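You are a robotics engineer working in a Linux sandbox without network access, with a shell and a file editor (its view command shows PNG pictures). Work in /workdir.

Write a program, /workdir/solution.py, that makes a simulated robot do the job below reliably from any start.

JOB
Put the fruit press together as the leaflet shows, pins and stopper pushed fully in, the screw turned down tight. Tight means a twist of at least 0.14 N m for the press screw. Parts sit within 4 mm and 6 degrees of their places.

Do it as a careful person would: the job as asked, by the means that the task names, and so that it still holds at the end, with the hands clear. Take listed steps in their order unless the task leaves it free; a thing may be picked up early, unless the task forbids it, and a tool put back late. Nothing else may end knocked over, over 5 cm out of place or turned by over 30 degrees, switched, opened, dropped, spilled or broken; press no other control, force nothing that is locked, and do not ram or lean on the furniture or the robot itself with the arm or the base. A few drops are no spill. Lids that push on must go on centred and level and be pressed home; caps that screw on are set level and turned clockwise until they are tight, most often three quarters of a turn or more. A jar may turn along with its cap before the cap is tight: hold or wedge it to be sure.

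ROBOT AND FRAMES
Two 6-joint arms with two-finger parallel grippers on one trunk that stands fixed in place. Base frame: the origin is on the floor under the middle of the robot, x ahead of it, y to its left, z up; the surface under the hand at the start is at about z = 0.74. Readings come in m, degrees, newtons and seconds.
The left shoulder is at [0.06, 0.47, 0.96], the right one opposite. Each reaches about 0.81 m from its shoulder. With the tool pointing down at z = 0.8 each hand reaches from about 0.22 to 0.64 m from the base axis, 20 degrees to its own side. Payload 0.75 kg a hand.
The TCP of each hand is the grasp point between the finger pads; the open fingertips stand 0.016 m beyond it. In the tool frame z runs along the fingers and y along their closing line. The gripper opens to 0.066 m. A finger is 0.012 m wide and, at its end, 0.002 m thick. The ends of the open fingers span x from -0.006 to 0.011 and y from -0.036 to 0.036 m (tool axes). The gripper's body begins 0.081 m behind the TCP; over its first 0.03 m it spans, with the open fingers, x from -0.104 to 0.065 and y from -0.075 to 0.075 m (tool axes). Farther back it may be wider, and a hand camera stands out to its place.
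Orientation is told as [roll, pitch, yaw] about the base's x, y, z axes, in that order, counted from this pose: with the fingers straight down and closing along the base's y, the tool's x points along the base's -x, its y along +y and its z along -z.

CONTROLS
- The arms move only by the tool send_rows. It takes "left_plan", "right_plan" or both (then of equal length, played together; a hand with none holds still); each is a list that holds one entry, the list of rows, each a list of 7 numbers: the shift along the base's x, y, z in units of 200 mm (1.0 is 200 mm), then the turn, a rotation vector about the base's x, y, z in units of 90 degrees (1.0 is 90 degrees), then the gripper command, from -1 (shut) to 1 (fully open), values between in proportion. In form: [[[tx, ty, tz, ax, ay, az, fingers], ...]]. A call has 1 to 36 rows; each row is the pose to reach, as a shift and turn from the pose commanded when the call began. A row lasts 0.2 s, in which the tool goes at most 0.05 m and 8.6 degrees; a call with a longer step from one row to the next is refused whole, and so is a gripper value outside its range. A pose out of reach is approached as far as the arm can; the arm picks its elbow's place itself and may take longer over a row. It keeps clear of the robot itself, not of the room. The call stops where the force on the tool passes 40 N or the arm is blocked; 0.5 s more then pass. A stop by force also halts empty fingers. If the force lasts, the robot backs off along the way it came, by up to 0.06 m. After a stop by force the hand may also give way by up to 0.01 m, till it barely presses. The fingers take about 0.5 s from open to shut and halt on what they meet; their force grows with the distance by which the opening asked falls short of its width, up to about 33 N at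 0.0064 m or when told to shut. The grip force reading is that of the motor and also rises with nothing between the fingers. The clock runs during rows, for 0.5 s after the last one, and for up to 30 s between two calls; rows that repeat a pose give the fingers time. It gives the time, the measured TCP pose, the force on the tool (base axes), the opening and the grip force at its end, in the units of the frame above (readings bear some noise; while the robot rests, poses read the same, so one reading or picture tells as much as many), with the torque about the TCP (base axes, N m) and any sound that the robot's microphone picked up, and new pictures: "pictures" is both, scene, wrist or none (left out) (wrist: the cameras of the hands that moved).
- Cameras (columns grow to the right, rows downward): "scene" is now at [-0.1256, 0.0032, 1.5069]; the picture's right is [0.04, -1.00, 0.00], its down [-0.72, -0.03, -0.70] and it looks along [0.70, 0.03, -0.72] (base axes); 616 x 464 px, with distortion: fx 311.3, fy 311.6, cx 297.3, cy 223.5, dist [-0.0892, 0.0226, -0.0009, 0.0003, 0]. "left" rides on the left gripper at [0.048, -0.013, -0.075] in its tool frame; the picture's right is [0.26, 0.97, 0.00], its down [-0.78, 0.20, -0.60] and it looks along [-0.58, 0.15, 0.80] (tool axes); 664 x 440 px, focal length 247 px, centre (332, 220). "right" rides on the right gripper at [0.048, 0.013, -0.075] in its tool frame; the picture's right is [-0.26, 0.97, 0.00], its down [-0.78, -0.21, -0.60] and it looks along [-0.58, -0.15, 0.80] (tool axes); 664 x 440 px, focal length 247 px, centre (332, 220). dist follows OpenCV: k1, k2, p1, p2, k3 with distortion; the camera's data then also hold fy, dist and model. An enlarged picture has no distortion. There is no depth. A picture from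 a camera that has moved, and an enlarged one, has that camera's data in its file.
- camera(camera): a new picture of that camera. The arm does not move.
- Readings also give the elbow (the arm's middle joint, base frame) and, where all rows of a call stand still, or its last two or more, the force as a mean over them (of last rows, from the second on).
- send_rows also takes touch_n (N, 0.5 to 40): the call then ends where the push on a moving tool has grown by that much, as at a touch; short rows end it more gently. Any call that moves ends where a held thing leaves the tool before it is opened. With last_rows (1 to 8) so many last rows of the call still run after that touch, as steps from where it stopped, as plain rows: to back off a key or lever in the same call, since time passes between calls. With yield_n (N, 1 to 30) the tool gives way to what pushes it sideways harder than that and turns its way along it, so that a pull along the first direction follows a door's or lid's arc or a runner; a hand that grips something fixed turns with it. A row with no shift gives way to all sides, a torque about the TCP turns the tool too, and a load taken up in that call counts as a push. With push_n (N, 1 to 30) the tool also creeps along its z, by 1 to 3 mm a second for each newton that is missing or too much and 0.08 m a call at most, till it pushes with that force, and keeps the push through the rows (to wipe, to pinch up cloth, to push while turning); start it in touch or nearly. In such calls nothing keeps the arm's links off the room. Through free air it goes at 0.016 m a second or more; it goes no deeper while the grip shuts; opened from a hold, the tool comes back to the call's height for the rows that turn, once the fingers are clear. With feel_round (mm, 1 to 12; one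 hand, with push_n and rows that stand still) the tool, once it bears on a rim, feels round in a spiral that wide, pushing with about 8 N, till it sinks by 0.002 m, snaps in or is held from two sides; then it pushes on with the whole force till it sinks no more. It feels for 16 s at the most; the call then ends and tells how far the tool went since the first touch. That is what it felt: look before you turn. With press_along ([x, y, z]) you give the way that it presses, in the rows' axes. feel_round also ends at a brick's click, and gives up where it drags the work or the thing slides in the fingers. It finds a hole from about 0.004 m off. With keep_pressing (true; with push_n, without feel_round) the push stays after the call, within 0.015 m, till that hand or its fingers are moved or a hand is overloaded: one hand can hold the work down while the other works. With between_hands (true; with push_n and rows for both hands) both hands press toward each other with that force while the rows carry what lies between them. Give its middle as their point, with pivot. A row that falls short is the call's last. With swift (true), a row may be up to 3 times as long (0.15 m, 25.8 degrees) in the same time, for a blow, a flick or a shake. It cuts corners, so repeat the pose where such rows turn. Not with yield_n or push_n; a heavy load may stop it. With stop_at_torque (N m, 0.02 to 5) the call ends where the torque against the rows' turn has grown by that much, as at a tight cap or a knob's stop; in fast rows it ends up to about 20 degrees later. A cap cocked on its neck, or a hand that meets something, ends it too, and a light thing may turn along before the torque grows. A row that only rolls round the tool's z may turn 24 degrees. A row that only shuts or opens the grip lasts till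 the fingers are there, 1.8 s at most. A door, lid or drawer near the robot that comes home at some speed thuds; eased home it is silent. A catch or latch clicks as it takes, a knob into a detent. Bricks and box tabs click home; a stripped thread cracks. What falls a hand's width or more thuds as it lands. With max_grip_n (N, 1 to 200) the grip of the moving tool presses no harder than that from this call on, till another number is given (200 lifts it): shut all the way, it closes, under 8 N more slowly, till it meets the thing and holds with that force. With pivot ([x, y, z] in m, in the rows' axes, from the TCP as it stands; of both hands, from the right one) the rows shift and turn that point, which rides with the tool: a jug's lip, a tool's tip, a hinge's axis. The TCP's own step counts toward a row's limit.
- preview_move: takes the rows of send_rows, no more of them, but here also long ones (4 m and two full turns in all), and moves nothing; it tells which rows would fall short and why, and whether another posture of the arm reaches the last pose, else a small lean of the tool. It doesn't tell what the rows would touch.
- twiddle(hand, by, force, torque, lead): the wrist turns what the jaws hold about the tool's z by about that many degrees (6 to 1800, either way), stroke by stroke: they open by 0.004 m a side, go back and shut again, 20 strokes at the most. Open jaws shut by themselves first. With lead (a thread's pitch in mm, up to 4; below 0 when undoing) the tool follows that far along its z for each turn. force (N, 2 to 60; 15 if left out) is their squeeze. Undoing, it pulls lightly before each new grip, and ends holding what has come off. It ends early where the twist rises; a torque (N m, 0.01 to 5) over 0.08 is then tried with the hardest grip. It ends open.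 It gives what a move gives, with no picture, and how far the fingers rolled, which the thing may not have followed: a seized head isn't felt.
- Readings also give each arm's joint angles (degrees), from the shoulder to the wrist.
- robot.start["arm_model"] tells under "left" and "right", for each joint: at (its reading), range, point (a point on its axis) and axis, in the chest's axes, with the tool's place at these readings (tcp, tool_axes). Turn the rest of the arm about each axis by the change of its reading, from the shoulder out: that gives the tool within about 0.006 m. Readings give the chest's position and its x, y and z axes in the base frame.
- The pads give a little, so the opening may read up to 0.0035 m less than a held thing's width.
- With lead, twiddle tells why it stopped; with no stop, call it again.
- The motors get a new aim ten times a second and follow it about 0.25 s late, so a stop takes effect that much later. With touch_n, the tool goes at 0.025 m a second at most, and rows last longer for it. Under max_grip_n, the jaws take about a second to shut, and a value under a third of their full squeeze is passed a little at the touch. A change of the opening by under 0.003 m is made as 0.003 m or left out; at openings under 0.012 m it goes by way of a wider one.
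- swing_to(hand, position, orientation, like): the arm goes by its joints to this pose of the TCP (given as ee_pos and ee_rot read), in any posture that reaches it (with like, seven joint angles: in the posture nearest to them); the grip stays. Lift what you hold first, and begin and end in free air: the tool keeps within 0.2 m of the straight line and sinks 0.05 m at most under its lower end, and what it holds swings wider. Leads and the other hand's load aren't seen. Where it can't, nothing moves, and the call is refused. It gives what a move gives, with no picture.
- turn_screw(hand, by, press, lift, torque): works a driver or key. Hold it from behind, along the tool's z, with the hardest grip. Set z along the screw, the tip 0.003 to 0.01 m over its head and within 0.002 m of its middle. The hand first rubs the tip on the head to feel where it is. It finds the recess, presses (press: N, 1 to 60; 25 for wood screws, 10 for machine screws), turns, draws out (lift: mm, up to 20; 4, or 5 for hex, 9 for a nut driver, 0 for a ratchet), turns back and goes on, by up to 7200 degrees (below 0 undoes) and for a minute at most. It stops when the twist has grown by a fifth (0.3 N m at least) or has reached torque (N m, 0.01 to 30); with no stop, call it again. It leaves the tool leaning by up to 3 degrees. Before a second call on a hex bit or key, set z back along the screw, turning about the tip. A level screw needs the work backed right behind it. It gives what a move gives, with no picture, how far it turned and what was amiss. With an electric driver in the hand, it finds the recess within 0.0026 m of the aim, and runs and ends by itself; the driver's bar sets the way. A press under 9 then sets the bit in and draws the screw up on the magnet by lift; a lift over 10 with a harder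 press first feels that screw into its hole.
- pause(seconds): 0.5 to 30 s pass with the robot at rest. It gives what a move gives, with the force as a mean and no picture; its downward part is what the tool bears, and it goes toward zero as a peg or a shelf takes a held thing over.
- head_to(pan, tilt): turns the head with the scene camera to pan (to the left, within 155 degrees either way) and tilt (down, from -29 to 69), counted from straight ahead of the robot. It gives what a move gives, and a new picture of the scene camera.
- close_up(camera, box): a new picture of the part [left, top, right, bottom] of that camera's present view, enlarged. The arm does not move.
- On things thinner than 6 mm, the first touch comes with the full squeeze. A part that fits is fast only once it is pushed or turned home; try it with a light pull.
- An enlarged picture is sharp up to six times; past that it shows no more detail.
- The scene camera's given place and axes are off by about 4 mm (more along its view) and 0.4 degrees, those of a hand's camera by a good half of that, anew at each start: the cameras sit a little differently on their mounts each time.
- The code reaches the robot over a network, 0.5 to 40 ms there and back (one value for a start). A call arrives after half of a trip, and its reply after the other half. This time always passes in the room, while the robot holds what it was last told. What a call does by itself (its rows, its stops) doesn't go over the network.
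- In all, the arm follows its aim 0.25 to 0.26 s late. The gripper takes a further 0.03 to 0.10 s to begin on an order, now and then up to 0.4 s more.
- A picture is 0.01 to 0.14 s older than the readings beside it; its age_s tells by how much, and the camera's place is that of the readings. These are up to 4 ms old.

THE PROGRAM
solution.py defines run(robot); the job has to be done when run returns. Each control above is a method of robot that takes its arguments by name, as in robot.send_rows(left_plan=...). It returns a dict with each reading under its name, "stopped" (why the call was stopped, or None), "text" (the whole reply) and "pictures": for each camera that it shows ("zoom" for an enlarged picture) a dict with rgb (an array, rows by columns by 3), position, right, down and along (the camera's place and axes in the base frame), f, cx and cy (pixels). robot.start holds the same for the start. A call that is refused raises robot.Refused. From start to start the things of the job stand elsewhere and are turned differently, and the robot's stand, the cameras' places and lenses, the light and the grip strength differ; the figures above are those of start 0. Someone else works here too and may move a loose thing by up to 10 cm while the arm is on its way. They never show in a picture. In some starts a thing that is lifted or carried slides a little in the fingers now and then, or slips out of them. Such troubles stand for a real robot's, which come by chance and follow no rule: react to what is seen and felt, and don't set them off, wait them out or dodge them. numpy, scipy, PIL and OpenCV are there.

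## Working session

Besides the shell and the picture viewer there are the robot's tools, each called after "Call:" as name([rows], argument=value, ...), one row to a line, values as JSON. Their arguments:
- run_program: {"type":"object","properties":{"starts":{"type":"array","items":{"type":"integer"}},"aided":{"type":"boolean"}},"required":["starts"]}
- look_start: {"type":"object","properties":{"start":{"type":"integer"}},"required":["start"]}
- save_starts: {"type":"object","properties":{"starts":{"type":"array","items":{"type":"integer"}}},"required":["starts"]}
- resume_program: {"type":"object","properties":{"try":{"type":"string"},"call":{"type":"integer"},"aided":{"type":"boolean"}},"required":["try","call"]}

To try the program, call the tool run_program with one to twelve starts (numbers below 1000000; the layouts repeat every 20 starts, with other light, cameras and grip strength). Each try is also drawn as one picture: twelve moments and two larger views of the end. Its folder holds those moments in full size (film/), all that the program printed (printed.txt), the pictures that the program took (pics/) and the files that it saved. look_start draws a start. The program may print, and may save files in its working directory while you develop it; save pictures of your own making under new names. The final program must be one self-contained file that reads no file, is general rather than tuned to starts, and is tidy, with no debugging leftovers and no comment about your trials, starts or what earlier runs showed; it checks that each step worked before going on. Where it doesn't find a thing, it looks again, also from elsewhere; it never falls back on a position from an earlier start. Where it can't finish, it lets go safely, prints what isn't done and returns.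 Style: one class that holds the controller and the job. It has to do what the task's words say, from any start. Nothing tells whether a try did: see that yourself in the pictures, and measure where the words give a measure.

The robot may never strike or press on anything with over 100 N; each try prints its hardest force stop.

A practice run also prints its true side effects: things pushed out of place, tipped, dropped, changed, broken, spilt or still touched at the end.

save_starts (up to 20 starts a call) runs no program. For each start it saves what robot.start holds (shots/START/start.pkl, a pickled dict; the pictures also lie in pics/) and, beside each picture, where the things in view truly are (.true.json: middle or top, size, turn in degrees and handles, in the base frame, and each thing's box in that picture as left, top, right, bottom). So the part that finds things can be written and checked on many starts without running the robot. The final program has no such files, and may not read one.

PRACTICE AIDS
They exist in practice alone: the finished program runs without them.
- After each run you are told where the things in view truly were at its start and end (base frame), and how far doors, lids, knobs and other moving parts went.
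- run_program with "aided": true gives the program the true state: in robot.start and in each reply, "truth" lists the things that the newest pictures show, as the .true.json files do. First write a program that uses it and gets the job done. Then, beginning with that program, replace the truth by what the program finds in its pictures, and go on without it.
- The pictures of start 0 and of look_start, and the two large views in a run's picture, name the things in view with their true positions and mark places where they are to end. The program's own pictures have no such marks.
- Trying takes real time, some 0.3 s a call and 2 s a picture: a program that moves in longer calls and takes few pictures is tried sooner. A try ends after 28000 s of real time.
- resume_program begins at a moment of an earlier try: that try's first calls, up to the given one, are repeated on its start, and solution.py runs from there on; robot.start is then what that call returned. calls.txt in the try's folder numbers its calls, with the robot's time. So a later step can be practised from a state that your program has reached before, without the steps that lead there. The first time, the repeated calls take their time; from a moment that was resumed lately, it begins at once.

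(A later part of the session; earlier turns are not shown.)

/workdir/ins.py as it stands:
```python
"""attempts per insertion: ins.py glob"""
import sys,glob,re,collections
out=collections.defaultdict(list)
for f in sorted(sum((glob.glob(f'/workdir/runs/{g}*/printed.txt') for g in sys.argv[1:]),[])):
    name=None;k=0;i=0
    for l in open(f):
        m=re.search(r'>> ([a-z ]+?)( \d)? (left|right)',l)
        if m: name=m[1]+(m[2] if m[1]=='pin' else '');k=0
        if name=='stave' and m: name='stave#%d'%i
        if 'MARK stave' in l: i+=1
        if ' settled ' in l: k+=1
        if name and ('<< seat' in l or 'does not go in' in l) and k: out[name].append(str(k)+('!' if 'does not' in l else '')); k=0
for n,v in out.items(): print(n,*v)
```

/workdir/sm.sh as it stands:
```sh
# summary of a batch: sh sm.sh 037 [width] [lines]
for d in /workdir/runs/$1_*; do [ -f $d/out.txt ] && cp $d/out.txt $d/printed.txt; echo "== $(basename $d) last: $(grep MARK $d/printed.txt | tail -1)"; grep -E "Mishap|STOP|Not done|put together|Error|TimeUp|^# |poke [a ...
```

Call:
run_program(starts=[54,55,56,57,58,59,60,61])

```text
start 54: the program ran to its end; ended at 2034 s after 1155 calls; force stops 0; side effects: none; picture: runs/046_start54/film.png
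truly, at the start (base frame, m): basket stave middle [0.6, 0.441, 0.801], turned -90.0 degrees; basket stave middle [0.6, 0.377, 0.801], turned -90.0 degrees; basket stave middle [0.6, 0.313, 0.801], turned -90.0 degrees; basket stave middle [0.6, 0.249, 0.801], turned -90.0 degrees; basket stave middle [0.66, 0.441, 0.801], turned -90.0 degrees; basket stave middle [0.66, 0.377, 0.801], turned -90.0 degrees; basket stave middle [0.66, 0.313, 0.801], turned -90.0 degrees; basket stave middle [0.66, 0.249, 0.801], turned -90.0 degrees; wide black hoop middle [0.383, 0.175, 0.753], turned -108.0 degrees; narrow bright hoop middle [0.407, 0.381, 0.748], turned -100.0 degrees; press plunger middle [0.398, -0.124, 0.807], turned -109.0 degrees; thrust cap middle [0.498, -0.247, 0.75], turned -78.0 degrees; press yoke middle [0.565, -0.385, 0.856], turned 0.0 degrees; yoke pin middle [0.602, -0.196, 0.755], turned -91.0 degrees; yoke pin middle [0.601, -0.255, 0.761], turned -90.0 degrees; spout stopper middle [0.601, -0.297, 0.761], turned -90.0 degrees
truly, at the end (base frame, m): basket stave middle [0.561, -0.006, 0.821], turned 157.0 degrees; basket stave middle [0.528, 0.073, 0.821], turned 68.0 degrees; basket stave middle [0.561, 0.107, 0.822], turned 23.0 degrees; basket stave middle [0.642, 0.073, 0.821], turned -67.0 degrees; basket stave middle [0.529, 0.027, 0.821], turned 111.0 degrees; basket stave middle [0.609, 0.107, 0.821], turned -23.0 degrees; basket stave middle [0.641, 0.026, 0.821], turned -113.0 degrees; basket stave middle [0.608, -0.007, 0.821], turned -158.0 degrees; wide black hoop middle [0.585, 0.05, 0.789], turned -50.0 degrees; narrow bright hoop middle [0.585, 0.05, 0.86], turned 22.0 degrees; press plunger middle [0.584, 0.051, 0.843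], turned -76.0 degrees; thrust cap middle [0.584, 0.051, 0.909], turned 27.0 degrees; press yoke middle [0.586, 0.05, 0.876], turned 90.0 degrees; yoke pin middle [0.572, -0.048, 0.799], turned -86.0 degrees; yoke pin middle [0.572, 0.147, 0.799], turned -105.0 degrees; spout stopper middle [0.433, 0.05, 0.771], turned -90.0 degrees

start 55: the program ran to its end; ended at 1735 s after 953 calls; force stops 0; side effects: none; picture: runs/046_start55/film.png
truly, at the start (base frame, m): basket stave middle [0.6, 0.441, 0.801], turned -90.0 degrees; basket stave middle [0.6, 0.377, 0.801], turned -90.0 degrees; basket stave middle [0.6, 0.313, 0.801], turned -90.0 degrees; basket stave middle [0.6, 0.249, 0.801], turned -90.0 degrees; basket stave middle [0.66, 0.441, 0.801], turned -90.0 degrees; basket stave middle [0.66, 0.377, 0.801], turned -90.0 degrees; basket stave middle [0.66, 0.313, 0.801], turned -90.0 degrees; basket stave middle [0.66, 0.249, 0.801], turned -90.0 degrees; wide black hoop middle [0.391, 0.154, 0.753], turned -115.0 degrees; narrow bright hoop middle [0.457, 0.437, 0.748], turned -70.0 degrees; press plunger middle [0.368, -0.134, 0.807], turned -80.0 degrees; thrust cap middle [0.44, -0.271, 0.75], turned -88.0 degrees; press yoke middle [0.565, -0.385, 0.856], turned 0.0 degrees; yoke pin middle [0.599, -0.212, 0.761], turned -93.0 degrees; yoke pin middle [0.601, -0.255, 0.761], turned -90.0 degrees; spout stopper middle [0.601, -0.297, 0.761], turned -90.0 degrees
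truly, at the end (base frame, m): basket stave middle [0.562, -0.006, 0.822], turned 157.0 degrees; basket stave middle [0.529, 0.074, 0.821], turned 66.0 degrees; basket stave middle [0.561, 0.106, 0.821], turned 23.0 degrees; basket stave middle [0.641, 0.073, 0.822], turned -67.0 degrees; basket stave middle [0.528, 0.026, 0.821], turned 113.0 degrees; basket stave middle [0.608, 0.105, 0.822], turned -23.0 degrees; basket stave middle [0.641, 0.027, 0.822], turned -112.0 degrees; basket stave middle [0.608, -0.006, 0.821], turned -157.0 degrees; wide black hoop middle [0.585, 0.049, 0.789], turned -53.0 degrees; narrow bright hoop middle [0.584, 0.051, 0.86], turned 35.0 degrees; press plunger middle [0.585, 0.051, 0.843], turned -49.0 degrees; thrust cap middle [0.585, 0.051, 0.909], turned -13.0 degrees; press yoke middle [0.585, 0.05, 0.876], turned 90.0 degrees; yoke pin middle [0.571, -0.047, 0.799], turned -92.0 degrees; yoke pin middle [0.572, 0.148, 0.799], turned -92.0 degrees; spout stopper middle [0.433, 0.05, 0.772], turned -90.0 degrees

start 56: the program ran to its end; ended at 1902 s after 933 calls; force stops 0; side effects: none; picture: runs/046_start56/film.png
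truly, at the start (base frame, m): basket stave middle [0.6, 0.441, 0.801], turned -90.0 degrees; basket stave middle [0.6, 0.377, 0.801], turned -90.0 degrees; basket stave middle [0.6, 0.313, 0.801], turned -90.0 degrees; basket stave middle [0.6, 0.249, 0.801], turned -90.0 degrees; basket stave middle [0.66, 0.441, 0.801], turned -90.0 degrees; basket stave middle [0.66, 0.377, 0.801], turned -90.0 degrees; basket stave middle [0.66, 0.313, 0.801], turned -90.0 degrees; basket stave middle [0.66, 0.249, 0.801], turned -90.0 degrees; wide black hoop middle [0.365, 0.21, 0.753], turned -83.0 degrees; narrow bright hoop middle [0.448, 0.41, 0.748], turned -58.0 degrees; press plunger middle [0.37, -0.094, 0.807], turned -119.0 degrees; thrust cap middle [0.521, -0.264, 0.75], turned -105.0 degrees; press yoke middle [0.565, -0.385, 0.856], turned 0.0 degrees; yoke pin middle [0.602, -0.172, 0.749], turned 81.0 degrees; yoke pin middle [0.601, -0.255, 0.761], turned -90.0 degrees; spout stopper middle [0.601, -0.297, 0.761], turned -90.0 degrees
truly, at the end (base frame, m): basket stave middle [0.55, 0.084, 0.821], turned 81.0 degrees; basket stave middle [0.571, 0.01, 0.823], turned 156.0 degrees; basket stave middle [0.637, 0.104, 0.809], turned -41.0 degrees; basket stave middle [0.661, 0.062, 0.814], turned -103.0 degrees; basket stave middle [0.586, 0.052, 0.825], turned 105.0 degrees; basket stave middle [0.59, 0.109, 0.822], turned 25.0 degrees; basket stave middle [0.635, 0.029, 0.822], turned -113.0 degrees; basket stave middle [0.609, -0.007, 0.822], turned -158.0 degrees; wide black hoop middle [0.585, 0.05, 0.789], turned 101.0 degrees; narrow bright hoop middle [0.606, 0.07, 0.838], turned 178.0 degrees; press plunger middle [0.34, -0.006, 0.807], turned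 -114.0 degrees; thrust cap middle [0.521, -0.264, 0.75], turned -105.0 degrees; press yoke middle [0.565, -0.385, 0.856], turned 0.0 degrees; yoke pin middle [0.602, -0.172, 0.749], turned 81.0 degrees; yoke pin middle [0.601, -0.255, 0.761], turned -90.0 degrees; spout stopper middle [0.601, -0.297, 0.761], turned -90.0 degrees

start 57: the program ran to its end; ended at 1749 s after 981 calls; force stops 5, the hardest at 40 N; side effects: none; picture: runs/046_start57/film.png
truly, at the start (base frame, m): basket stave middle [0.6, 0.441, 0.801], turned -90.0 degrees; basket stave middle [0.6, 0.377, 0.801], turned -90.0 degrees; basket stave middle [0.6, 0.313, 0.801], turned -90.0 degrees; basket stave middle [0.6, 0.249, 0.801], turned -90.0 degrees; basket stave middle [0.66, 0.441, 0.801], turned -90.0 degrees; basket stave middle [0.66, 0.377, 0.801], turned -90.0 degrees; basket stave middle [0.66, 0.313, 0.801], turned -90.0 degrees; basket stave middle [0.66, 0.249, 0.801], turned -90.0 degrees; wide black hoop middle [0.4, 0.26, 0.753], turned -77.0 degrees; narrow bright hoop middle [0.457, 0.482, 0.748], turned -70.0 degrees; press plunger middle [0.398, -0.125, 0.807], turned -61.0 degrees; thrust cap middle [0.459, -0.282, 0.75], turned -98.0 degrees; press yoke middle [0.565, -0.385, 0.856], turned 0.0 degrees; yoke pin middle [0.601, -0.213, 0.761], turned -90.0 degrees; yoke pin middle [0.601, -0.255, 0.761], turned -90.0 degrees; spout stopper middle [0.601, -0.297, 0.761], turned -90.0 degrees
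truly, at the end (base frame, m): basket stave middle [0.562, -0.006, 0.822], turned 157.0 degrees; basket stave middle [0.528, 0.073, 0.821], turned 68.0 degrees; basket stave middle [0.529, 0.026, 0.822], turned 113.0 degrees; basket stave middle [0.642, 0.073, 0.822], turned -68.0 degrees; basket stave middle [0.608, 0.107, 0.822], turned -22.0 degrees; basket stave middle [0.562, 0.107, 0.822], turned 23.0 degrees; basket stave middle [0.641, 0.026, 0.821], turned -112.0 degrees; basket stave middle [0.609, -0.007, 0.822], turned -157.0 degrees; wide black hoop middle [0.585, 0.05, 0.789], turned 102.0 degrees; narrow bright hoop middle [0.584, 0.05, 0.86], turned 156.0 degrees; press plunger middle [0.585, 0.05, 0.843], turned -30.0 degrees; thrust cap middle [0.585, 0.049, 0.909], turned -23.0 degrees; press yoke middle [0.585, 0.05, 0.876], turned 90.0 degrees; yoke pin middle [0.572, -0.049, 0.799], turned -68.0 degrees; yoke pin middle [0.572, 0.148, 0.799], turned -91.0 degrees; spout stopper middle [0.432, 0.05, 0.772], turned -89.0 degrees

start 58: the program ran to its end; ended at 1686 s after 907 calls; force stops 0; side effects: none; picture: runs/046_start58/film.png
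truly, at the start (base frame, m): basket stave middle [0.6, 0.441, 0.801], turned -90.0 degrees; basket stave middle [0.6, 0.377, 0.801], turned -90.0 degrees; basket stave middle [0.6, 0.313, 0.801], turned -90.0 degrees; basket stave middle [0.6, 0.249, 0.801], turned -90.0 degrees; basket stave middle [0.66, 0.441, 0.801], turned -90.0 degrees; basket stave middle [0.66, 0.377, 0.801], turned -90.0 degrees; basket stave middle [0.66, 0.313, 0.801], turned -90.0 degrees; basket stave middle [0.66, 0.249, 0.801], turned -90.0 degrees; wide black hoop middle [0.448, 0.228, 0.753], turned -100.0 degrees; narrow bright hoop middle [0.452, 0.406, 0.748], turned -86.0 degrees; press plunger middle [0.387, -0.16, 0.807], turned -90.0 degrees; thrust cap middle [0.472, -0.309, 0.75], turned -97.0 degrees; press yoke middle [0.565, -0.385, 0.856], turned 0.0 degrees; yoke pin middle [0.601, -0.213, 0.761], turned -90.0 degrees; yoke pin middle [0.601, -0.255, 0.761], turned -90.0 degrees; spout stopper middle [0.601, -0.297, 0.761], turned -90.0 degrees
truly, at the end (base frame, m): basket stave middle [0.561, -0.006, 0.821], turned 158.0 degrees; basket stave middle [0.529, 0.074, 0.822], turned 67.0 degrees; basket stave middle [0.641, 0.073, 0.821], turned -68.0 degrees; basket stave middle [0.562, 0.107, 0.822], turned 22.0 degrees; basket stave middle [0.53, 0.027, 0.822], turned 111.0 degrees; basket stave middle [0.609, 0.106, 0.822], turned -23.0 degrees; basket stave middle [0.641, 0.027, 0.822], turned -112.0 degrees; basket stave middle [0.608, -0.006, 0.822], turned -158.0 degrees; wide black hoop middle [0.584, 0.051, 0.789], turned -36.0 degrees; narrow bright hoop middle [0.586, 0.049, 0.86], turned 169.0 degrees; press plunger middle [0.585, 0.05, 0.843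], turned -147.0 degrees; thrust cap middle [0.584, 0.05, 0.909], turned -23.0 degrees; press yoke middle [0.585, 0.05, 0.876], turned 90.0 degrees; yoke pin middle [0.571, -0.048, 0.799], turned -91.0 degrees; yoke pin middle [0.572, 0.147, 0.799], turned -107.0 degrees; spout stopper middle [0.433, 0.05, 0.772], turned -90.0 degrees

start 59: the program ran to its end; ended at 1544 s after 852 calls; force stops 0; side effects: none; picture: runs/046_start59/film.png
truly, at the start (base frame, m): basket stave middle [0.6, 0.441, 0.801], turned -90.0 degrees; basket stave middle [0.6, 0.377, 0.801], turned -90.0 degrees; basket stave middle [0.6, 0.313, 0.801], turned -90.0 degrees; basket stave middle [0.6, 0.249, 0.801], turned -90.0 degrees; basket stave middle [0.66, 0.441, 0.801], turned -90.0 degrees; basket stave middle [0.66, 0.377, 0.801], turned -90.0 degrees; basket stave middle [0.66, 0.313, 0.801], turned -90.0 degrees; basket stave middle [0.66, 0.249, 0.801], turned -90.0 degrees; wide black hoop middle [0.47, 0.242, 0.753], turned -104.0 degrees; narrow bright hoop middle [0.471, 0.492, 0.748], turned -92.0 degrees; press plunger middle [0.512, -0.115, 0.807], turned -105.0 degrees; thrust cap middle [0.488, -0.272, 0.75], turned -96.0 degrees; press yoke middle [0.565, -0.385, 0.856], turned 0.0 degrees; yoke pin middle [0.601, -0.213, 0.761], turned -90.0 degrees; yoke pin middle [0.601, -0.255, 0.761], turned -90.0 degrees; spout stopper middle [0.601, -0.297, 0.761], turned -90.0 degrees
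truly, at the end (base frame, m): basket stave middle [0.562, -0.007, 0.821], turned 158.0 degrees; basket stave middle [0.529, 0.074, 0.821], turned 68.0 degrees; basket stave middle [0.562, 0.106, 0.821], turned 23.0 degrees; basket stave middle [0.641, 0.073, 0.821], turned -68.0 degrees; basket stave middle [0.529, 0.026, 0.822], turned 113.0 degrees; basket stave middle [0.609, 0.106, 0.821], turned -22.0 degrees; basket stave middle [0.641, 0.027, 0.821], turned -112.0 degrees; basket stave middle [0.608, -0.006, 0.821], turned -157.0 degrees; wide black hoop middle [0.585, 0.05, 0.789], turned -44.0 degrees; narrow bright hoop middle [0.585, 0.05, 0.86], turned 177.0 degrees; press plunger middle [0.585, 0.05, 0.843], turned -46.0 degrees; thrust cap middle [0.585, 0.049, 0.909], turned -7.0 degrees; press yoke middle [0.586, 0.051, 0.876], turned 90.0 degrees; yoke pin middle [0.572, -0.048, 0.799], turned -88.0 degrees; yoke pin middle [0.572, 0.148, 0.799], turned -94.0 degrees; spout stopper middle [0.432, 0.05, 0.771], turned -90.0 degrees

start 60: the program ran to its end; ended at 1722 s after 919 calls; force stops 4, the hardest at 42 N; side effects: none; picture: runs/046_start60/film.png
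truly, at the start (base frame, m): basket stave middle [0.6, 0.441, 0.801], turned -90.0 degrees; basket stave middle [0.6, 0.377, 0.801], turned -90.0 degrees; basket stave middle [0.6, 0.313, 0.801], turned -90.0 degrees; basket stave middle [0.6, 0.249, 0.801], turned -90.0 degrees; basket stave middle [0.66, 0.441, 0.801], turned -90.0 degrees; basket stave middle [0.66, 0.377, 0.801], turned -90.0 degrees; basket stave middle [0.66, 0.313, 0.801], turned -90.0 degrees; basket stave middle [0.66, 0.249, 0.801], turned -90.0 degrees; wide black hoop middle [0.382, 0.277, 0.753], turned -82.0 degrees; narrow bright hoop middle [0.384, 0.468, 0.748], turned -107.0 degrees; press plunger middle [0.36, -0.065, 0.807], turned -67.0 degrees; thrust cap middle [0.468, -0.287, 0.75], turned -117.0 degrees; press yoke middle [0.565, -0.385, 0.856], turned 0.0 degrees; yoke pin middle [0.601, -0.213, 0.761], turned -90.0 degrees; yoke pin middle [0.601, -0.255, 0.761], turned -90.0 degrees; spout stopper middle [0.601, -0.297, 0.761], turned -90.0 degrees
truly, at the end (base frame, m): basket stave middle [0.561, -0.006, 0.821], turned 156.0 degrees; basket stave middle [0.529, 0.073, 0.822], turned 68.0 degrees; basket stave middle [0.562, 0.106, 0.821], turned 23.0 degrees; basket stave middle [0.641, 0.073, 0.822], turned -67.0 degrees; basket stave middle [0.529, 0.026, 0.822], turned 112.0 degrees; basket stave middle [0.609, 0.107, 0.821], turned -23.0 degrees; basket stave middle [0.642, 0.026, 0.821], turned -113.0 degrees; basket stave middle [0.608, -0.007, 0.822], turned -157.0 degrees; wide black hoop middle [0.586, 0.049, 0.789], turned 99.0 degrees; narrow bright hoop middle [0.586, 0.05, 0.86], turned -2.0 degrees; press plunger middle [0.586, 0.051, 0.843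], turned -126.0 degrees; thrust cap middle [0.585, 0.051, 0.909], turned -42.0 degrees; press yoke middle [0.584, 0.051, 0.876], turned 90.0 degrees; yoke pin middle [0.572, -0.047, 0.799], turned -89.0 degrees; yoke pin middle [0.572, 0.148, 0.799], turned -95.0 degrees; spout stopper middle [0.432, 0.05, 0.771], turned -88.0 degrees

start 61: the program ran to its end; ended at 1764 s after 953 calls; force stops 0; side effects: none; picture: runs/046_start61/film.png
truly, at the start (base frame, m): basket stave middle [0.6, 0.441, 0.801], turned -90.0 degrees; basket stave middle [0.6, 0.377, 0.801], turned -90.0 degrees; basket stave middle [0.6, 0.313, 0.801], turned -90.0 degrees; basket stave middle [0.6, 0.249, 0.801], turned -90.0 degrees; basket stave middle [0.66, 0.441, 0.801], turned -90.0 degrees; basket stave middle [0.66, 0.377, 0.801], turned -90.0 degrees; basket stave middle [0.66, 0.313, 0.801], turned -90.0 degrees; basket stave middle [0.66, 0.249, 0.801], turned -90.0 degrees; wide black hoop middle [0.403, 0.271, 0.753], turned -79.0 degrees; narrow bright hoop middle [0.389, 0.448, 0.748], turned -86.0 degrees; press plunger middle [0.443, -0.168, 0.807], turned -73.0 degrees; thrust cap middle [0.536, -0.295, 0.75], turned -85.0 degrees; press yoke middle [0.565, -0.385, 0.856], turned 0.0 degrees; yoke pin middle [0.601, -0.213, 0.761], turned -90.0 degrees; yoke pin middle [0.601, -0.255, 0.761], turned -90.0 degrees; spout stopper middle [0.601, -0.297, 0.761], turned -90.0 degrees
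truly, at the end (base frame, m): basket stave middle [0.562, -0.006, 0.821], turned 159.0 degrees; basket stave middle [0.528, 0.073, 0.821], turned 68.0 degrees; basket stave middle [0.528, 0.026, 0.821], turned 112.0 degrees; basket stave middle [0.641, 0.074, 0.822], turned -67.0 degrees; basket stave middle [0.609, 0.106, 0.822], turned -23.0 degrees; basket stave middle [0.562, 0.107, 0.821], turned 22.0 degrees; basket stave middle [0.641, 0.027, 0.821], turned -112.0 degrees; basket stave middle [0.608, -0.006, 0.821], turned -156.0 degrees; wide black hoop middle [0.584, 0.05, 0.789], turned 97.0 degrees; narrow bright hoop middle [0.584, 0.05, 0.86], turned -55.0 degrees; press plunger middle [0.584, 0.051, 0.843], turned -44.0 degrees; thrust cap middle [0.584, 0.05, 0.909], turned -26.0 degrees; press yoke middle [0.584, 0.051, 0.876], turned 90.0 degrees; yoke pin middle [0.572, -0.047, 0.799], turned -89.0 degrees; yoke pin middle [0.572, 0.149, 0.799], turned -95.0 degrees; spout stopper middle [0.432, 0.05, 0.772], turned -90.0 degrees
```

```bash
cd /workdir; sh sm.sh 046 140 16; python ins.py 046
```

```text
== 046_start54 last: == MARK stopper 1149 t 2031.7 cpu 581
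61 recognise pin 0 0.178 28.631 0.02/54 0.35/50 0.14/53 [0.67 0.35 0.86] [-0.85  0.52  0.1 ]
69 recognise pin 0 0.277 43.961 0.18/59 0.43/50 0.26/47 [ 0.57 -0.19  0.76] [-0.85  0.53  0.02]
77 recognise pin 0 0.252 37.303 0.12/56 0.37/49 0.25/39 [0.65 0.32 0.87] [-0.67 -0.74 -0.02]
85 recognise pin 0 0.191 29.889 0.12/62 0.21/50 0.23/41 [ 0.57 -0.21  0.76] [-0.49  0.87 -0.02]
94 recognise pin 0 0.165 27.0 0.03/59 0.30/43 0.24/58 [ 0.57 -0.22  0.76] [ 0.65 -0.21 -0.73]
99 recognise pin 0 0.252 45.904 0.11/62 0.31/57 0.29/59 [ 0.6  -0.22  0.76] [ 0.91 -0.3  -0.27]
104 recognise pin 0 0.224 30.314 0.21/49 0.25/34 0.19/48 [ 0.56 -0.21  0.78] [-0.74  0.02  0.68]
114 recognise pin 0 0.174 23.932 0.21/49 0.18/36 0.15/49 [ 0.59 -0.22  0.79] [-0.71 -0.07  0.7 ]
119 recognise pin 0 0.173 29.697 0.19/59 0.20/61 0.13/50 [ 0.59 -0.22  0.76] [-0.69  0.17 -0.71]
124 recognise pin 0 0.187 23.39 0.24/24 0.15/49 0.11/46 [ 0.61 -0.22  0.79] [-0.   -0.05  1.  ]
139 recognise pin 0 0.122 20.756 0.06/60 0.13/50 0.16/56 [0.6  0.23 0.86] [-0.69  0.73 -0.03]
144 recognise pin 0 0.065 6.0 0.00/63 0.00/0 0.17/25 [ 0.44 -0.12  0.76] [ 0.87 -0.5   0.  ]
149 recognise pin 0 0.236 40.897 0.12/61 0.17/54 0.41/54 [0.62 0.22 0.84] [ 0.93 -0.35 -0.1 ]
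156 recognise pin 0 0.137 16.313 0.06/46 0.18/41 0.17/28 [ 0.58 -0.28  0.76] [-1.    0.01  0.03]
Mishap: the pin 0 is not found.
177 recognise pin 0 0.655 116.784 0.56/60 0.58/58 0.75/55 [ 0.61 -0.2   0.75] [ 1.   -0.01  0.  ]
== 046_start55 last: == MARK stopper 947 t 1732.2 cpu 450
Mishap: the fingers have missed the stave 4.
346 poke stave 7 2.0 right [ 0.46  0.78 -0.42] 22.5
357 poke stave 3 4.339 left [ 0.28 -0.86 -0.42] 18.5
401 poke wide hoop 1.044 left [ 0.25 -0.34 -0.91] 7.0
431 poke stave 0 2.638 left [ 0.12 -0.81 -0.57] 21.5
445 poke stave 5 3.799 left [ 0.82  0.07 -0.57] 21.0
457 poke stave 2 5.178 left [ 0.23 -0.36 -0.91] 10.5
858 poke yoke 3.279 left [-0.01 -0.97 -0.26] 12.0
The press is put together.
== 046_start56 last: == MARK fail 933 t 1901.2 cpu 700
62 recognise pin 0 0.531 95.963 0.43/60 0.64/58 0.52/58 [ 0.61 -0.17  0.75] [ 0.99 -0.17 -0.  ]
364 poke stave 5 5.479 left [ 0.47 -0.33 -0.82] 22.0
376 poke stave 5 5.499 left [ 0.32 -0.47 -0.82] 22.5
388 poke stave 5 5.504 left [ 0.55 -0.16 -0.82] 22.5
400 poke stave 5 5.525 left [ 0.71  0.05 -0.71] 22.0
Mishap: the plunger does not go in.
655 recognise narrow hoop 0.197 71.0 0.25/249 0.00/0 0.06/108 [0.78 0.24 0.74] [0.04 0.07 1.  ]
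660 recognise narrow hoop 0.165 88.405 0.10/218 0.23/224 0.11/89 [0.64 0.27 0.76] [-0.    0.08  1.  ]
665 recognise narrow hoop 0.155 107.344 0.14/240 0.18/220 0.16/232 [0.7  0.46 0.76] [-0.    0.01  1.  ]
670 recognise narrow hoop 0.189 123.075 0.14/220 0.23/226 0.20/202 [0.63 0.4  0.76] [ 0.02 -0.01  1.  ]
678 recognise narrow hoop 0.351 224.241 0.18/247 0.73/210 0.13/177 [0.77 0.2  0.81] [ 0.16 -0.99 -0.07]
683 recognise narrow hoop 0.334 209.999 0.17/247 0.70/210 0.11/167 [0.77 0.18 0.8 ] [-0.16  0.99  0.07]
688 recognise narrow hoop 0.328 203.532 0.14/247 0.66/211 0.18/160 [0.76 0.18 0.81] [-0.16  0.99  0.07]
Mishap: the narrow hoop is not found.
721 recognise stave 0 0.355 61.18 0.14/66 0.48/72 0.49/30 [0.62 0.22 0.76] [ 0.01  1.   -0.01]
726 recognise stave 0 0.24 45.0 0.13/74 0.36/78 0.20/32 [0.62 0.33 0.76] [ 0. -1. -0.]
== 046_start57 last: == MARK stopper 975 t 1746.6 cpu 452
386 poke stave 2 3.732 left [ 0.12 -0.81 -0.57] 20.0
Mishap: the pin 0 does not go in.
654 recognise pin 0 0.56 50.603 0.59/60 0.43/26 0.00/0 [ 0.27 -0.12  0.75] [-1.   -0.08 -0.02]
# 872 STOP  4 (left hand): the force on the tool passed its limit at 40 N 
# 873 STOP  4 (left hand): the force on the tool passed its limit at 40 N 
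# 874 STOP  5 (left hand): the force on the tool passed its limit at 40 N 
# 875 STOP  4 (left hand): the force on the tool passed its limit at 40 N 
# 876 STOP  5 (left hand): the force on the tool passed its limit at 40 N 
885 poke yoke 3.189 left [-0.01 -0.97 -0.26] 11.5
The press is put together.
== 046_start58 last: == MARK stopper 901 t 1684.1 cpu 492
350 poke stave 1 5.31 left [ 0.27 -0.51 -0.82] 25.0
404 poke stave 4 3.736 left [ 0.11 -0.81 -0.57] 21.0
416 poke stave 6 2.459 left [ 0.67 -0.22 -0.71] 16.0
Mishap: the plunger is not where it was.
454 recognise plunger 0.55 331.374 0.50/192 0.58/177 0.57/230 [ 0.35 -0.07  0.74] [-0.  0.  1.]
816 poke yoke 3.015 left [-0.02 -0.97 -0.26] 12.0
The press is put together.
== 046_start59 last: == MARK stopper 846 t 1541.7 cpu 419
364 poke stave 4 3.738 left [ 0.1  -0.81 -0.57] 20.0
766 poke yoke 1.5 left [ 0.94 -0.22 -0.26] 9.0
The press is put together.
== 046_start60 last: == MARK stopper 913 t 1719.5 cpu 464
306 poke stave 3 5.123 left [ 0.28 -0.86 -0.42] 23.5
319 poke stave 7 2.0 right [ 0.42  0.7  -0.57] 20.0
# 359 heard: thud
363 poke wide hoop 1.0 left [ 0.39 -0.16 -0.91] 6.5
387 poke stave 6 2.622 left [ 0.44 -0.69 -0.57] 21.5
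399 poke stave 2 5.479 left [ 0.32 -0.47 -0.82] 18.0
413 poke stave 1 5.097 left [ 0.4  -0.14 -0.91] 13.0
# 813 STOP  4 (left hand): the force on the tool passed its limit at 40 N 
# 815 STOP  4 (left hand): the force on the tool passed its limit at 40 N 
# 816 STOP  5 (left hand): the force on the tool passed its limit at 40 N 
# 817 STOP  4 (left hand): the force on the tool passed its limit at 42 N 
826 poke yoke 3.171 left [-0.01 -0.97 -0.26] 11.5
The press is put together.
== 046_start61 last: == MARK stopper 947 t 1762.0 cpu 472
329 poke stave 3 4.879 left [ 0.27 -0.86 -0.42] 23.0
341 poke stave 7 2.0 right [ 0.43  0.7  -0.57] 19.5
396 poke stave 1 5.454 left [ 0.28 -0.5  -0.82] 22.0
408 poke stave 1 5.461 left [ 0.54 -0.18 -0.82] 24.0
420 poke stave 0 2.873 left [ 0.34 -0.62 -0.71] 20.0
473 poke stave 5 5.477 left [ 0.32 -0.48 -0.82] 22.5
858 poke yoke 3.319 left [-0.02 -0.97 -0.26] 12.0
The press is put together.
stave#0 1 1 1 1 1 1 1 1
stave#1 1 1 1 1 1 1 1 1
stave#2 1 1 1 2 1 1 1 1
stave#3 1 1 1 1 1 1 1 1
stave#4 1 1 1 1 1 1 1 1
stave#5 3 1 1 1 1 1 1 2
stave#6 1 1 1 1 1 2 1 1
stave#7 1 1 1 1 1 1 1 1
wide hoop 1 1 1 1 1 1 1 1
narrow hoop 1 1 1 1 1 1 1 1
plunger 1 1 6! 1 1 1 1 2
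cap 1 1 1 1 1 1 1
yoke 1 1 1 1 1 1 1
pin 0 1 1 6! 1 1 1 1 1
pin 1 1 1 1 1 1 1 1
screw 1 1 1 1 1 1 1
stopper 1 1 1 1 1 1 1
```

```bash
cd /workdir; grep -v watch runs/046_start56/printed.txt | sed -n '/MARK stave [0-9] 3[0-9][0-9]/,/Mishap: the plunger/p' | grep -v "slid 0" | cut -c1-165 | head -90
```

```text
== MARK stave 4 311 t 493.1 cpu 152
315 glance trunk 0.00/0 pin 1 0.57/66 leaflet 0.00/0
319 leans [ 0.14  0.05  0.26  0.26 -0.1   0.23 -0.15  0.32]
319 >> wide hoop left 0.0 [71.   -3.87 31.8 ] [ 0.    0.64 -0.77] 0.0
322   sight wide hoop all 0.81 part 0.82/409 hand [-0.1  0.3 -0.3 -0.2  0.1  0.1] part [-0.5 -0.4  0.2  0.1 -0.  -0. ] w 26.2
331   sight wide hoop all 0.81 part 0.82/289 hand [ 0.4 -0.1 -0.2 -0.2 -0.   0. ] part [ 1.4  0.3 -1.8 -0.1 -1.5 -0.4] w 2.4
331 leave 0.0
336   sight wide hoop all 0.78 part 0.81/393 hand [-0.1 -1.5 -0.8  0.3 -0.2  0.1] part [-0.6  0.3 -0.7  0.2  0.8  0.5] w 2.8
340   sight wide hoop all 0.80 part 0.78/334 hand [ 0.   0.  -0.1  0.2  0.   0.1] part [ 0.  -0.4 -0.2 -0.2  0.1 -0.1] w 2.8
343 settled False [-0.2  0.5 16.5 -0.1  0.7 -0.1]
344 pressed [-1.4  1.1  5.3  0.2  0.7  0.5]
348   sight wide hoop all 0.79 part 0.74/336 hand [-0.1  0.  -0.5 -0.1 -0.1 -0. ] part [ 0.1  0.3 -0.7  0.1  0.1  0. ] w 2.8
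348 in -10.0 [ 0.1  0.2  9.3 -0.   0.4  0.5]
353 << seat wide hoop left share 0.77 short 0.1 aside 1.1 lean 0.1
== MARK wide hoop 353 t 560.7 cpu 176
357 glance trunk 0.00/0 stave 5 0.33/101 pin 1 0.55/66 leaflet 0.00/0
361 stock stave 5 0.76 158.948
364 leans [-0.    0.14  0.43 -9.84 -0.11  0.41 -0.19  0.19]
364 poke stave 5 5.479 left [ 0.47 -0.33 -0.82] 22.0
367   sight stave 5 all 0.71 part 0.61/92 hand [-0.4  0.   0.1 -0.1  0.1  0. ] part [-0.  -0.  -0.1  0.1 -0.1  0.5] w 0.0
369 poked [ 1.  -0.7  4.5 -0.4 -0.4 -0.1]
376 leans [ 0.08 -0.16  0.44 -9.79 -0.06  0.21  0.36  0.17]
376 poke stave 5 5.499 left [ 0.32 -0.47 -0.82] 22.5
379   sight stave 5 all 0.77 part 0.69/87 hand [-0.3 -0.4  0.3  0.1  0.1  0. ] part [ 0.   0.2  0.2  0.2 -0.2 -0. ] w 0.0
381 poked [-0.5  0.6  4.1 -0.2 -0.4  0. ]
388 leans [ 0.1  -0.15  0.43 -9.76 -0.13  0.36 -0.09  0.17]
388 poke stave 5 5.504 left [ 0.55 -0.16 -0.82] 22.5
391   sight stave 5 all 0.79 part 0.66/82 hand [-0.4 -0.2  0.3 -0.   0.  -0. ] part [-0.1  0.2  0.1  0.3 -0.1  0.2] w 0.0
393 poked [ 0.4 -0.8  4.4 -0.2 -0.5 -0.2]
400 leans [ 0.08 -0.14  0.46 -9.84  0.27  0.24 -0.01  0.15]
400 poke stave 5 5.525 left [ 0.71  0.05 -0.71] 22.0
403   sight stave 5 all 0.79 part 0.65/77 hand [-0.1  0.1  0.  -0.   0.  -0. ] part [-0.   0.2 -0.   0.2 -0.  -0.1] w 0.0
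405 poked [ 0.4  0.1  2.2 -0.  -0.3 -0.2]
412 leans [ 0.17 -0.21  0.51 -2.63 -0.08  0.06  0.35  0.17]
412 >> narrow hoop left 0.162 [66.4  -3.87 22.3 ] [ 0.    0.64 -0.77] 0.0
415   sight narrow hoop all 0.70 part 0.71/299 hand [ 1.2  0.5 -0.1 -0.  -0.   0.1] part [-0.1 -0.3 -0.1  0.  -0.1 -0. ] w 25.9
422   sight narrow hoop all 0.74 part 0.75/182 hand [ 1.3  0.1 -0.5  0.   0.   0. ] part [ 0.6 -0.4 -1.4 -0.9 -0.3  0.2] w 3.2
422 leave 0.0
426   sight narrow hoop all 0.79 part 0.87/397 hand [-0.2 -0.9 -0.9  0.2 -0.2  0.1] part [-0.3  0.3 -0.4  0.   0.3  0.5] w 3.2
430   sight narrow hoop all 0.81 part 0.84/385 hand [ 0.  -0.2 -0.1  0.   0.   0. ] part [-0.2 -0.2 -0.1  0.1  0.1 -0. ] w 3.2
433 settled False [-0.1  0.6  1.  -0.2 -0.   0.1]
434 pressed [ 1.1 -0.4 -6.9  0.1  0.3  0.4]
437   sight narrow hoop all 0.79 part 0.82/337 hand [-0.4  0.1 -0.1  0.1 -0.1  0. ] part [-0.3 -0.  -0.1 -0.   0.  -0.1] w 3.2
437 in 6.0 [ 0.8 -0.4 -7.   0.   0.3  0.3]
442 << seat narrow hoop left share 0.82 short 0.4 aside 0.8 lean 0.2
== MARK narrow hoop 442 t 804.1 cpu 289
446 glance trunk 0.00/0 stave 5 0.53/74 leaflet 0.00/0
450 leans [-0.07 -0.04 -2.03 -1.94 -0.07  0.21 -0.08  0.45]
450 >> plunger left 0.0 [  0.   0. 124.] [ 0.87  0.   -0.5 ] 0.0
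453   sight plunger all 0.74 part 0.82/279 hand [ 0.8 -0.4 -0.8 -0.1  0.  -0.1] part [ 0.1 -0.3 -0.1 -0.1 -0.3  0. ] w 56.0
459   sight plunger all 0.73 part 0.83/241 hand [ 0.2  0.1 -0.1 -0.2  0.1 -0.1] part [ 0.2 -0.3  0.  -0.1 -0.1  0. ] w 29.0
459 leave 0.0
463   sight plunger all 0.78 part 0.76/448 hand [-0.4  0.6  0.7 -0.   0.2  0.1] part [-0.3 -0.6  0.8 -0.4  0.1  0. ] w 29.0
467   sight plunger all 0.77 part 0.75/455 hand [-0.3  0.2  0.3 -0.1 -0.   0.1] part [-0.1 -0.1  0.2 -0.1 -0.   0.1] w 29.0
470 settled False [-0.5  0.7  3.8  0.2  0.3  0.1]
471 pressed [ 1.6 -0.3 -0.  -0.1 -0.5  0.3]
472 pressed [ 0.8 -0.  -2.5  0.  -0.4 -0. ]
473 rubbed [ 0.7  1.4 -4.8  0.4 -0.2  0. ]
474 slid 1 [ 3.6 -1.7 -5.7 -0.5 -0.9  0.3]
475 slid 2 [ 2.6 -0.5 -6.  -0.  -0.7  0.1]
476 slid 3 [ 1.1 -0.9 -6.7  0.  -0.5 -0.3]
477 slid 4 [ 0.5 -1.9 -8.4  0.1 -0.4 -0.3]
479 slid 1 [  3.1  -4.7 -11.8  -0.7  -1.1  -0. ]
480 slid 2 [  1.3  -2.2 -12.4  -0.1  -0.8  -0.2]
481 slid 3 [  1.9  -1.3 -13.   -0.   -0.5  -0.2]
483 slid 1 [  4.2  -3.9 -20.   -0.7  -1.5  -0.1]
484 slid 2 [  2.5  -1.6 -20.2  -0.1  -0.9  -0.1]
485 slid 3 [  1.5  -0.2 -20.4   0.2  -0.7  -0.2]
487 slid 1 [  5.1  -5.4 -27.8  -0.8  -1.7  -0.2]
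488 slid 2 [  2.2  -2.  -23.7  -0.4  -1.1  -0.3]
490 slid 1 [  4.3  -5.  -31.4  -0.9  -1.5  -0.2]
491 slid 2 [  2.1  -2.5 -31.4  -0.1  -0.7  -0.2]
493 slid 1 [  3.6  -6.3 -40.7  -0.9  -1.4  -0.2]
494 slid 2 [  0.3  -2.4 -38.3  -0.2  -0.7  -0.4]
496 slid 1 [  0.6  -5.8 -48.2  -0.8  -0.6   0. ]
497 slid 2 [ -1.5  -4.7 -49.2  -0.2  -0.3  -0.4]
499 slid 1 [  0.3  -8.2 -62.7  -1.   -0.6  -0.2]
500 slid 2 [ -1.6  -5.2 -61.1  -0.5  -0.2  -0.3]
502 slid 1 [ -0.2  -6.6 -72.9  -0.8  -0.4  -0. ]
503 slid 2 [ -2.1  -4.6 -73.   -0.3   0.3  -0. ]
504 slid 3 [ -1.8  -2.4 -74.6  -0.3   0.4   0.1]
505 slid 4 [ -0.4  -2.1 -75.6  -0.1  -0.   -0. ]
507 slid 1 [  3.1  -4.7 -86.3  -1.3  -0.5   0.3]
508 slid 2 [  0.9  -1.8 -84.6  -0.3  -0.5  -0.2]
510 slid 1 [  2.6  -3.1 -94.1  -0.7  -0.3   0.3]
512 slid 1 [  0.5  -0.3 -99.1  -0.2   0.    0.1]
513 slid 2 [  0.4  -0.  -99.4  -0.2   0.2   0.2]
514 slid 3 [  1.2  -0.4 -98.8  -0.3  -0.4  -0.3]
515 slid 4 [  0.8   0.3 -99.4  -0.1  -0.3  -0.1]
516 slid 5 [   1.9   -0.7 -100.2   -0.2   -0.2   -0. ]
```

```bash
cd /workdir && ls && wc -l src/*.py
```

```text
__pycache__
build.sh
cp.py
dv.py
ed.py
ex_core.py
fs.py
g3.py
g5.py
g_base.py
geo.py
harness.py
ins.py
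lg.py
mk.py
mont.py
mv.py
old
p1.py
p2.py
p3.py
p4.py
p5.py
p6.py
pics
press.py
r.sh
runs
rv.py
shots
sm.sh
solution.py
src
st.py
start0
sv.py
tmp
util.py
   566 src/a_geometry.py
   253 src/b_vision.py
   107 src/c_search.py
   303 src/d_motion.py
   165 src/e_survey.py
   371 src/f_handling.py
   349 src/g_job.py
  2114 total
```

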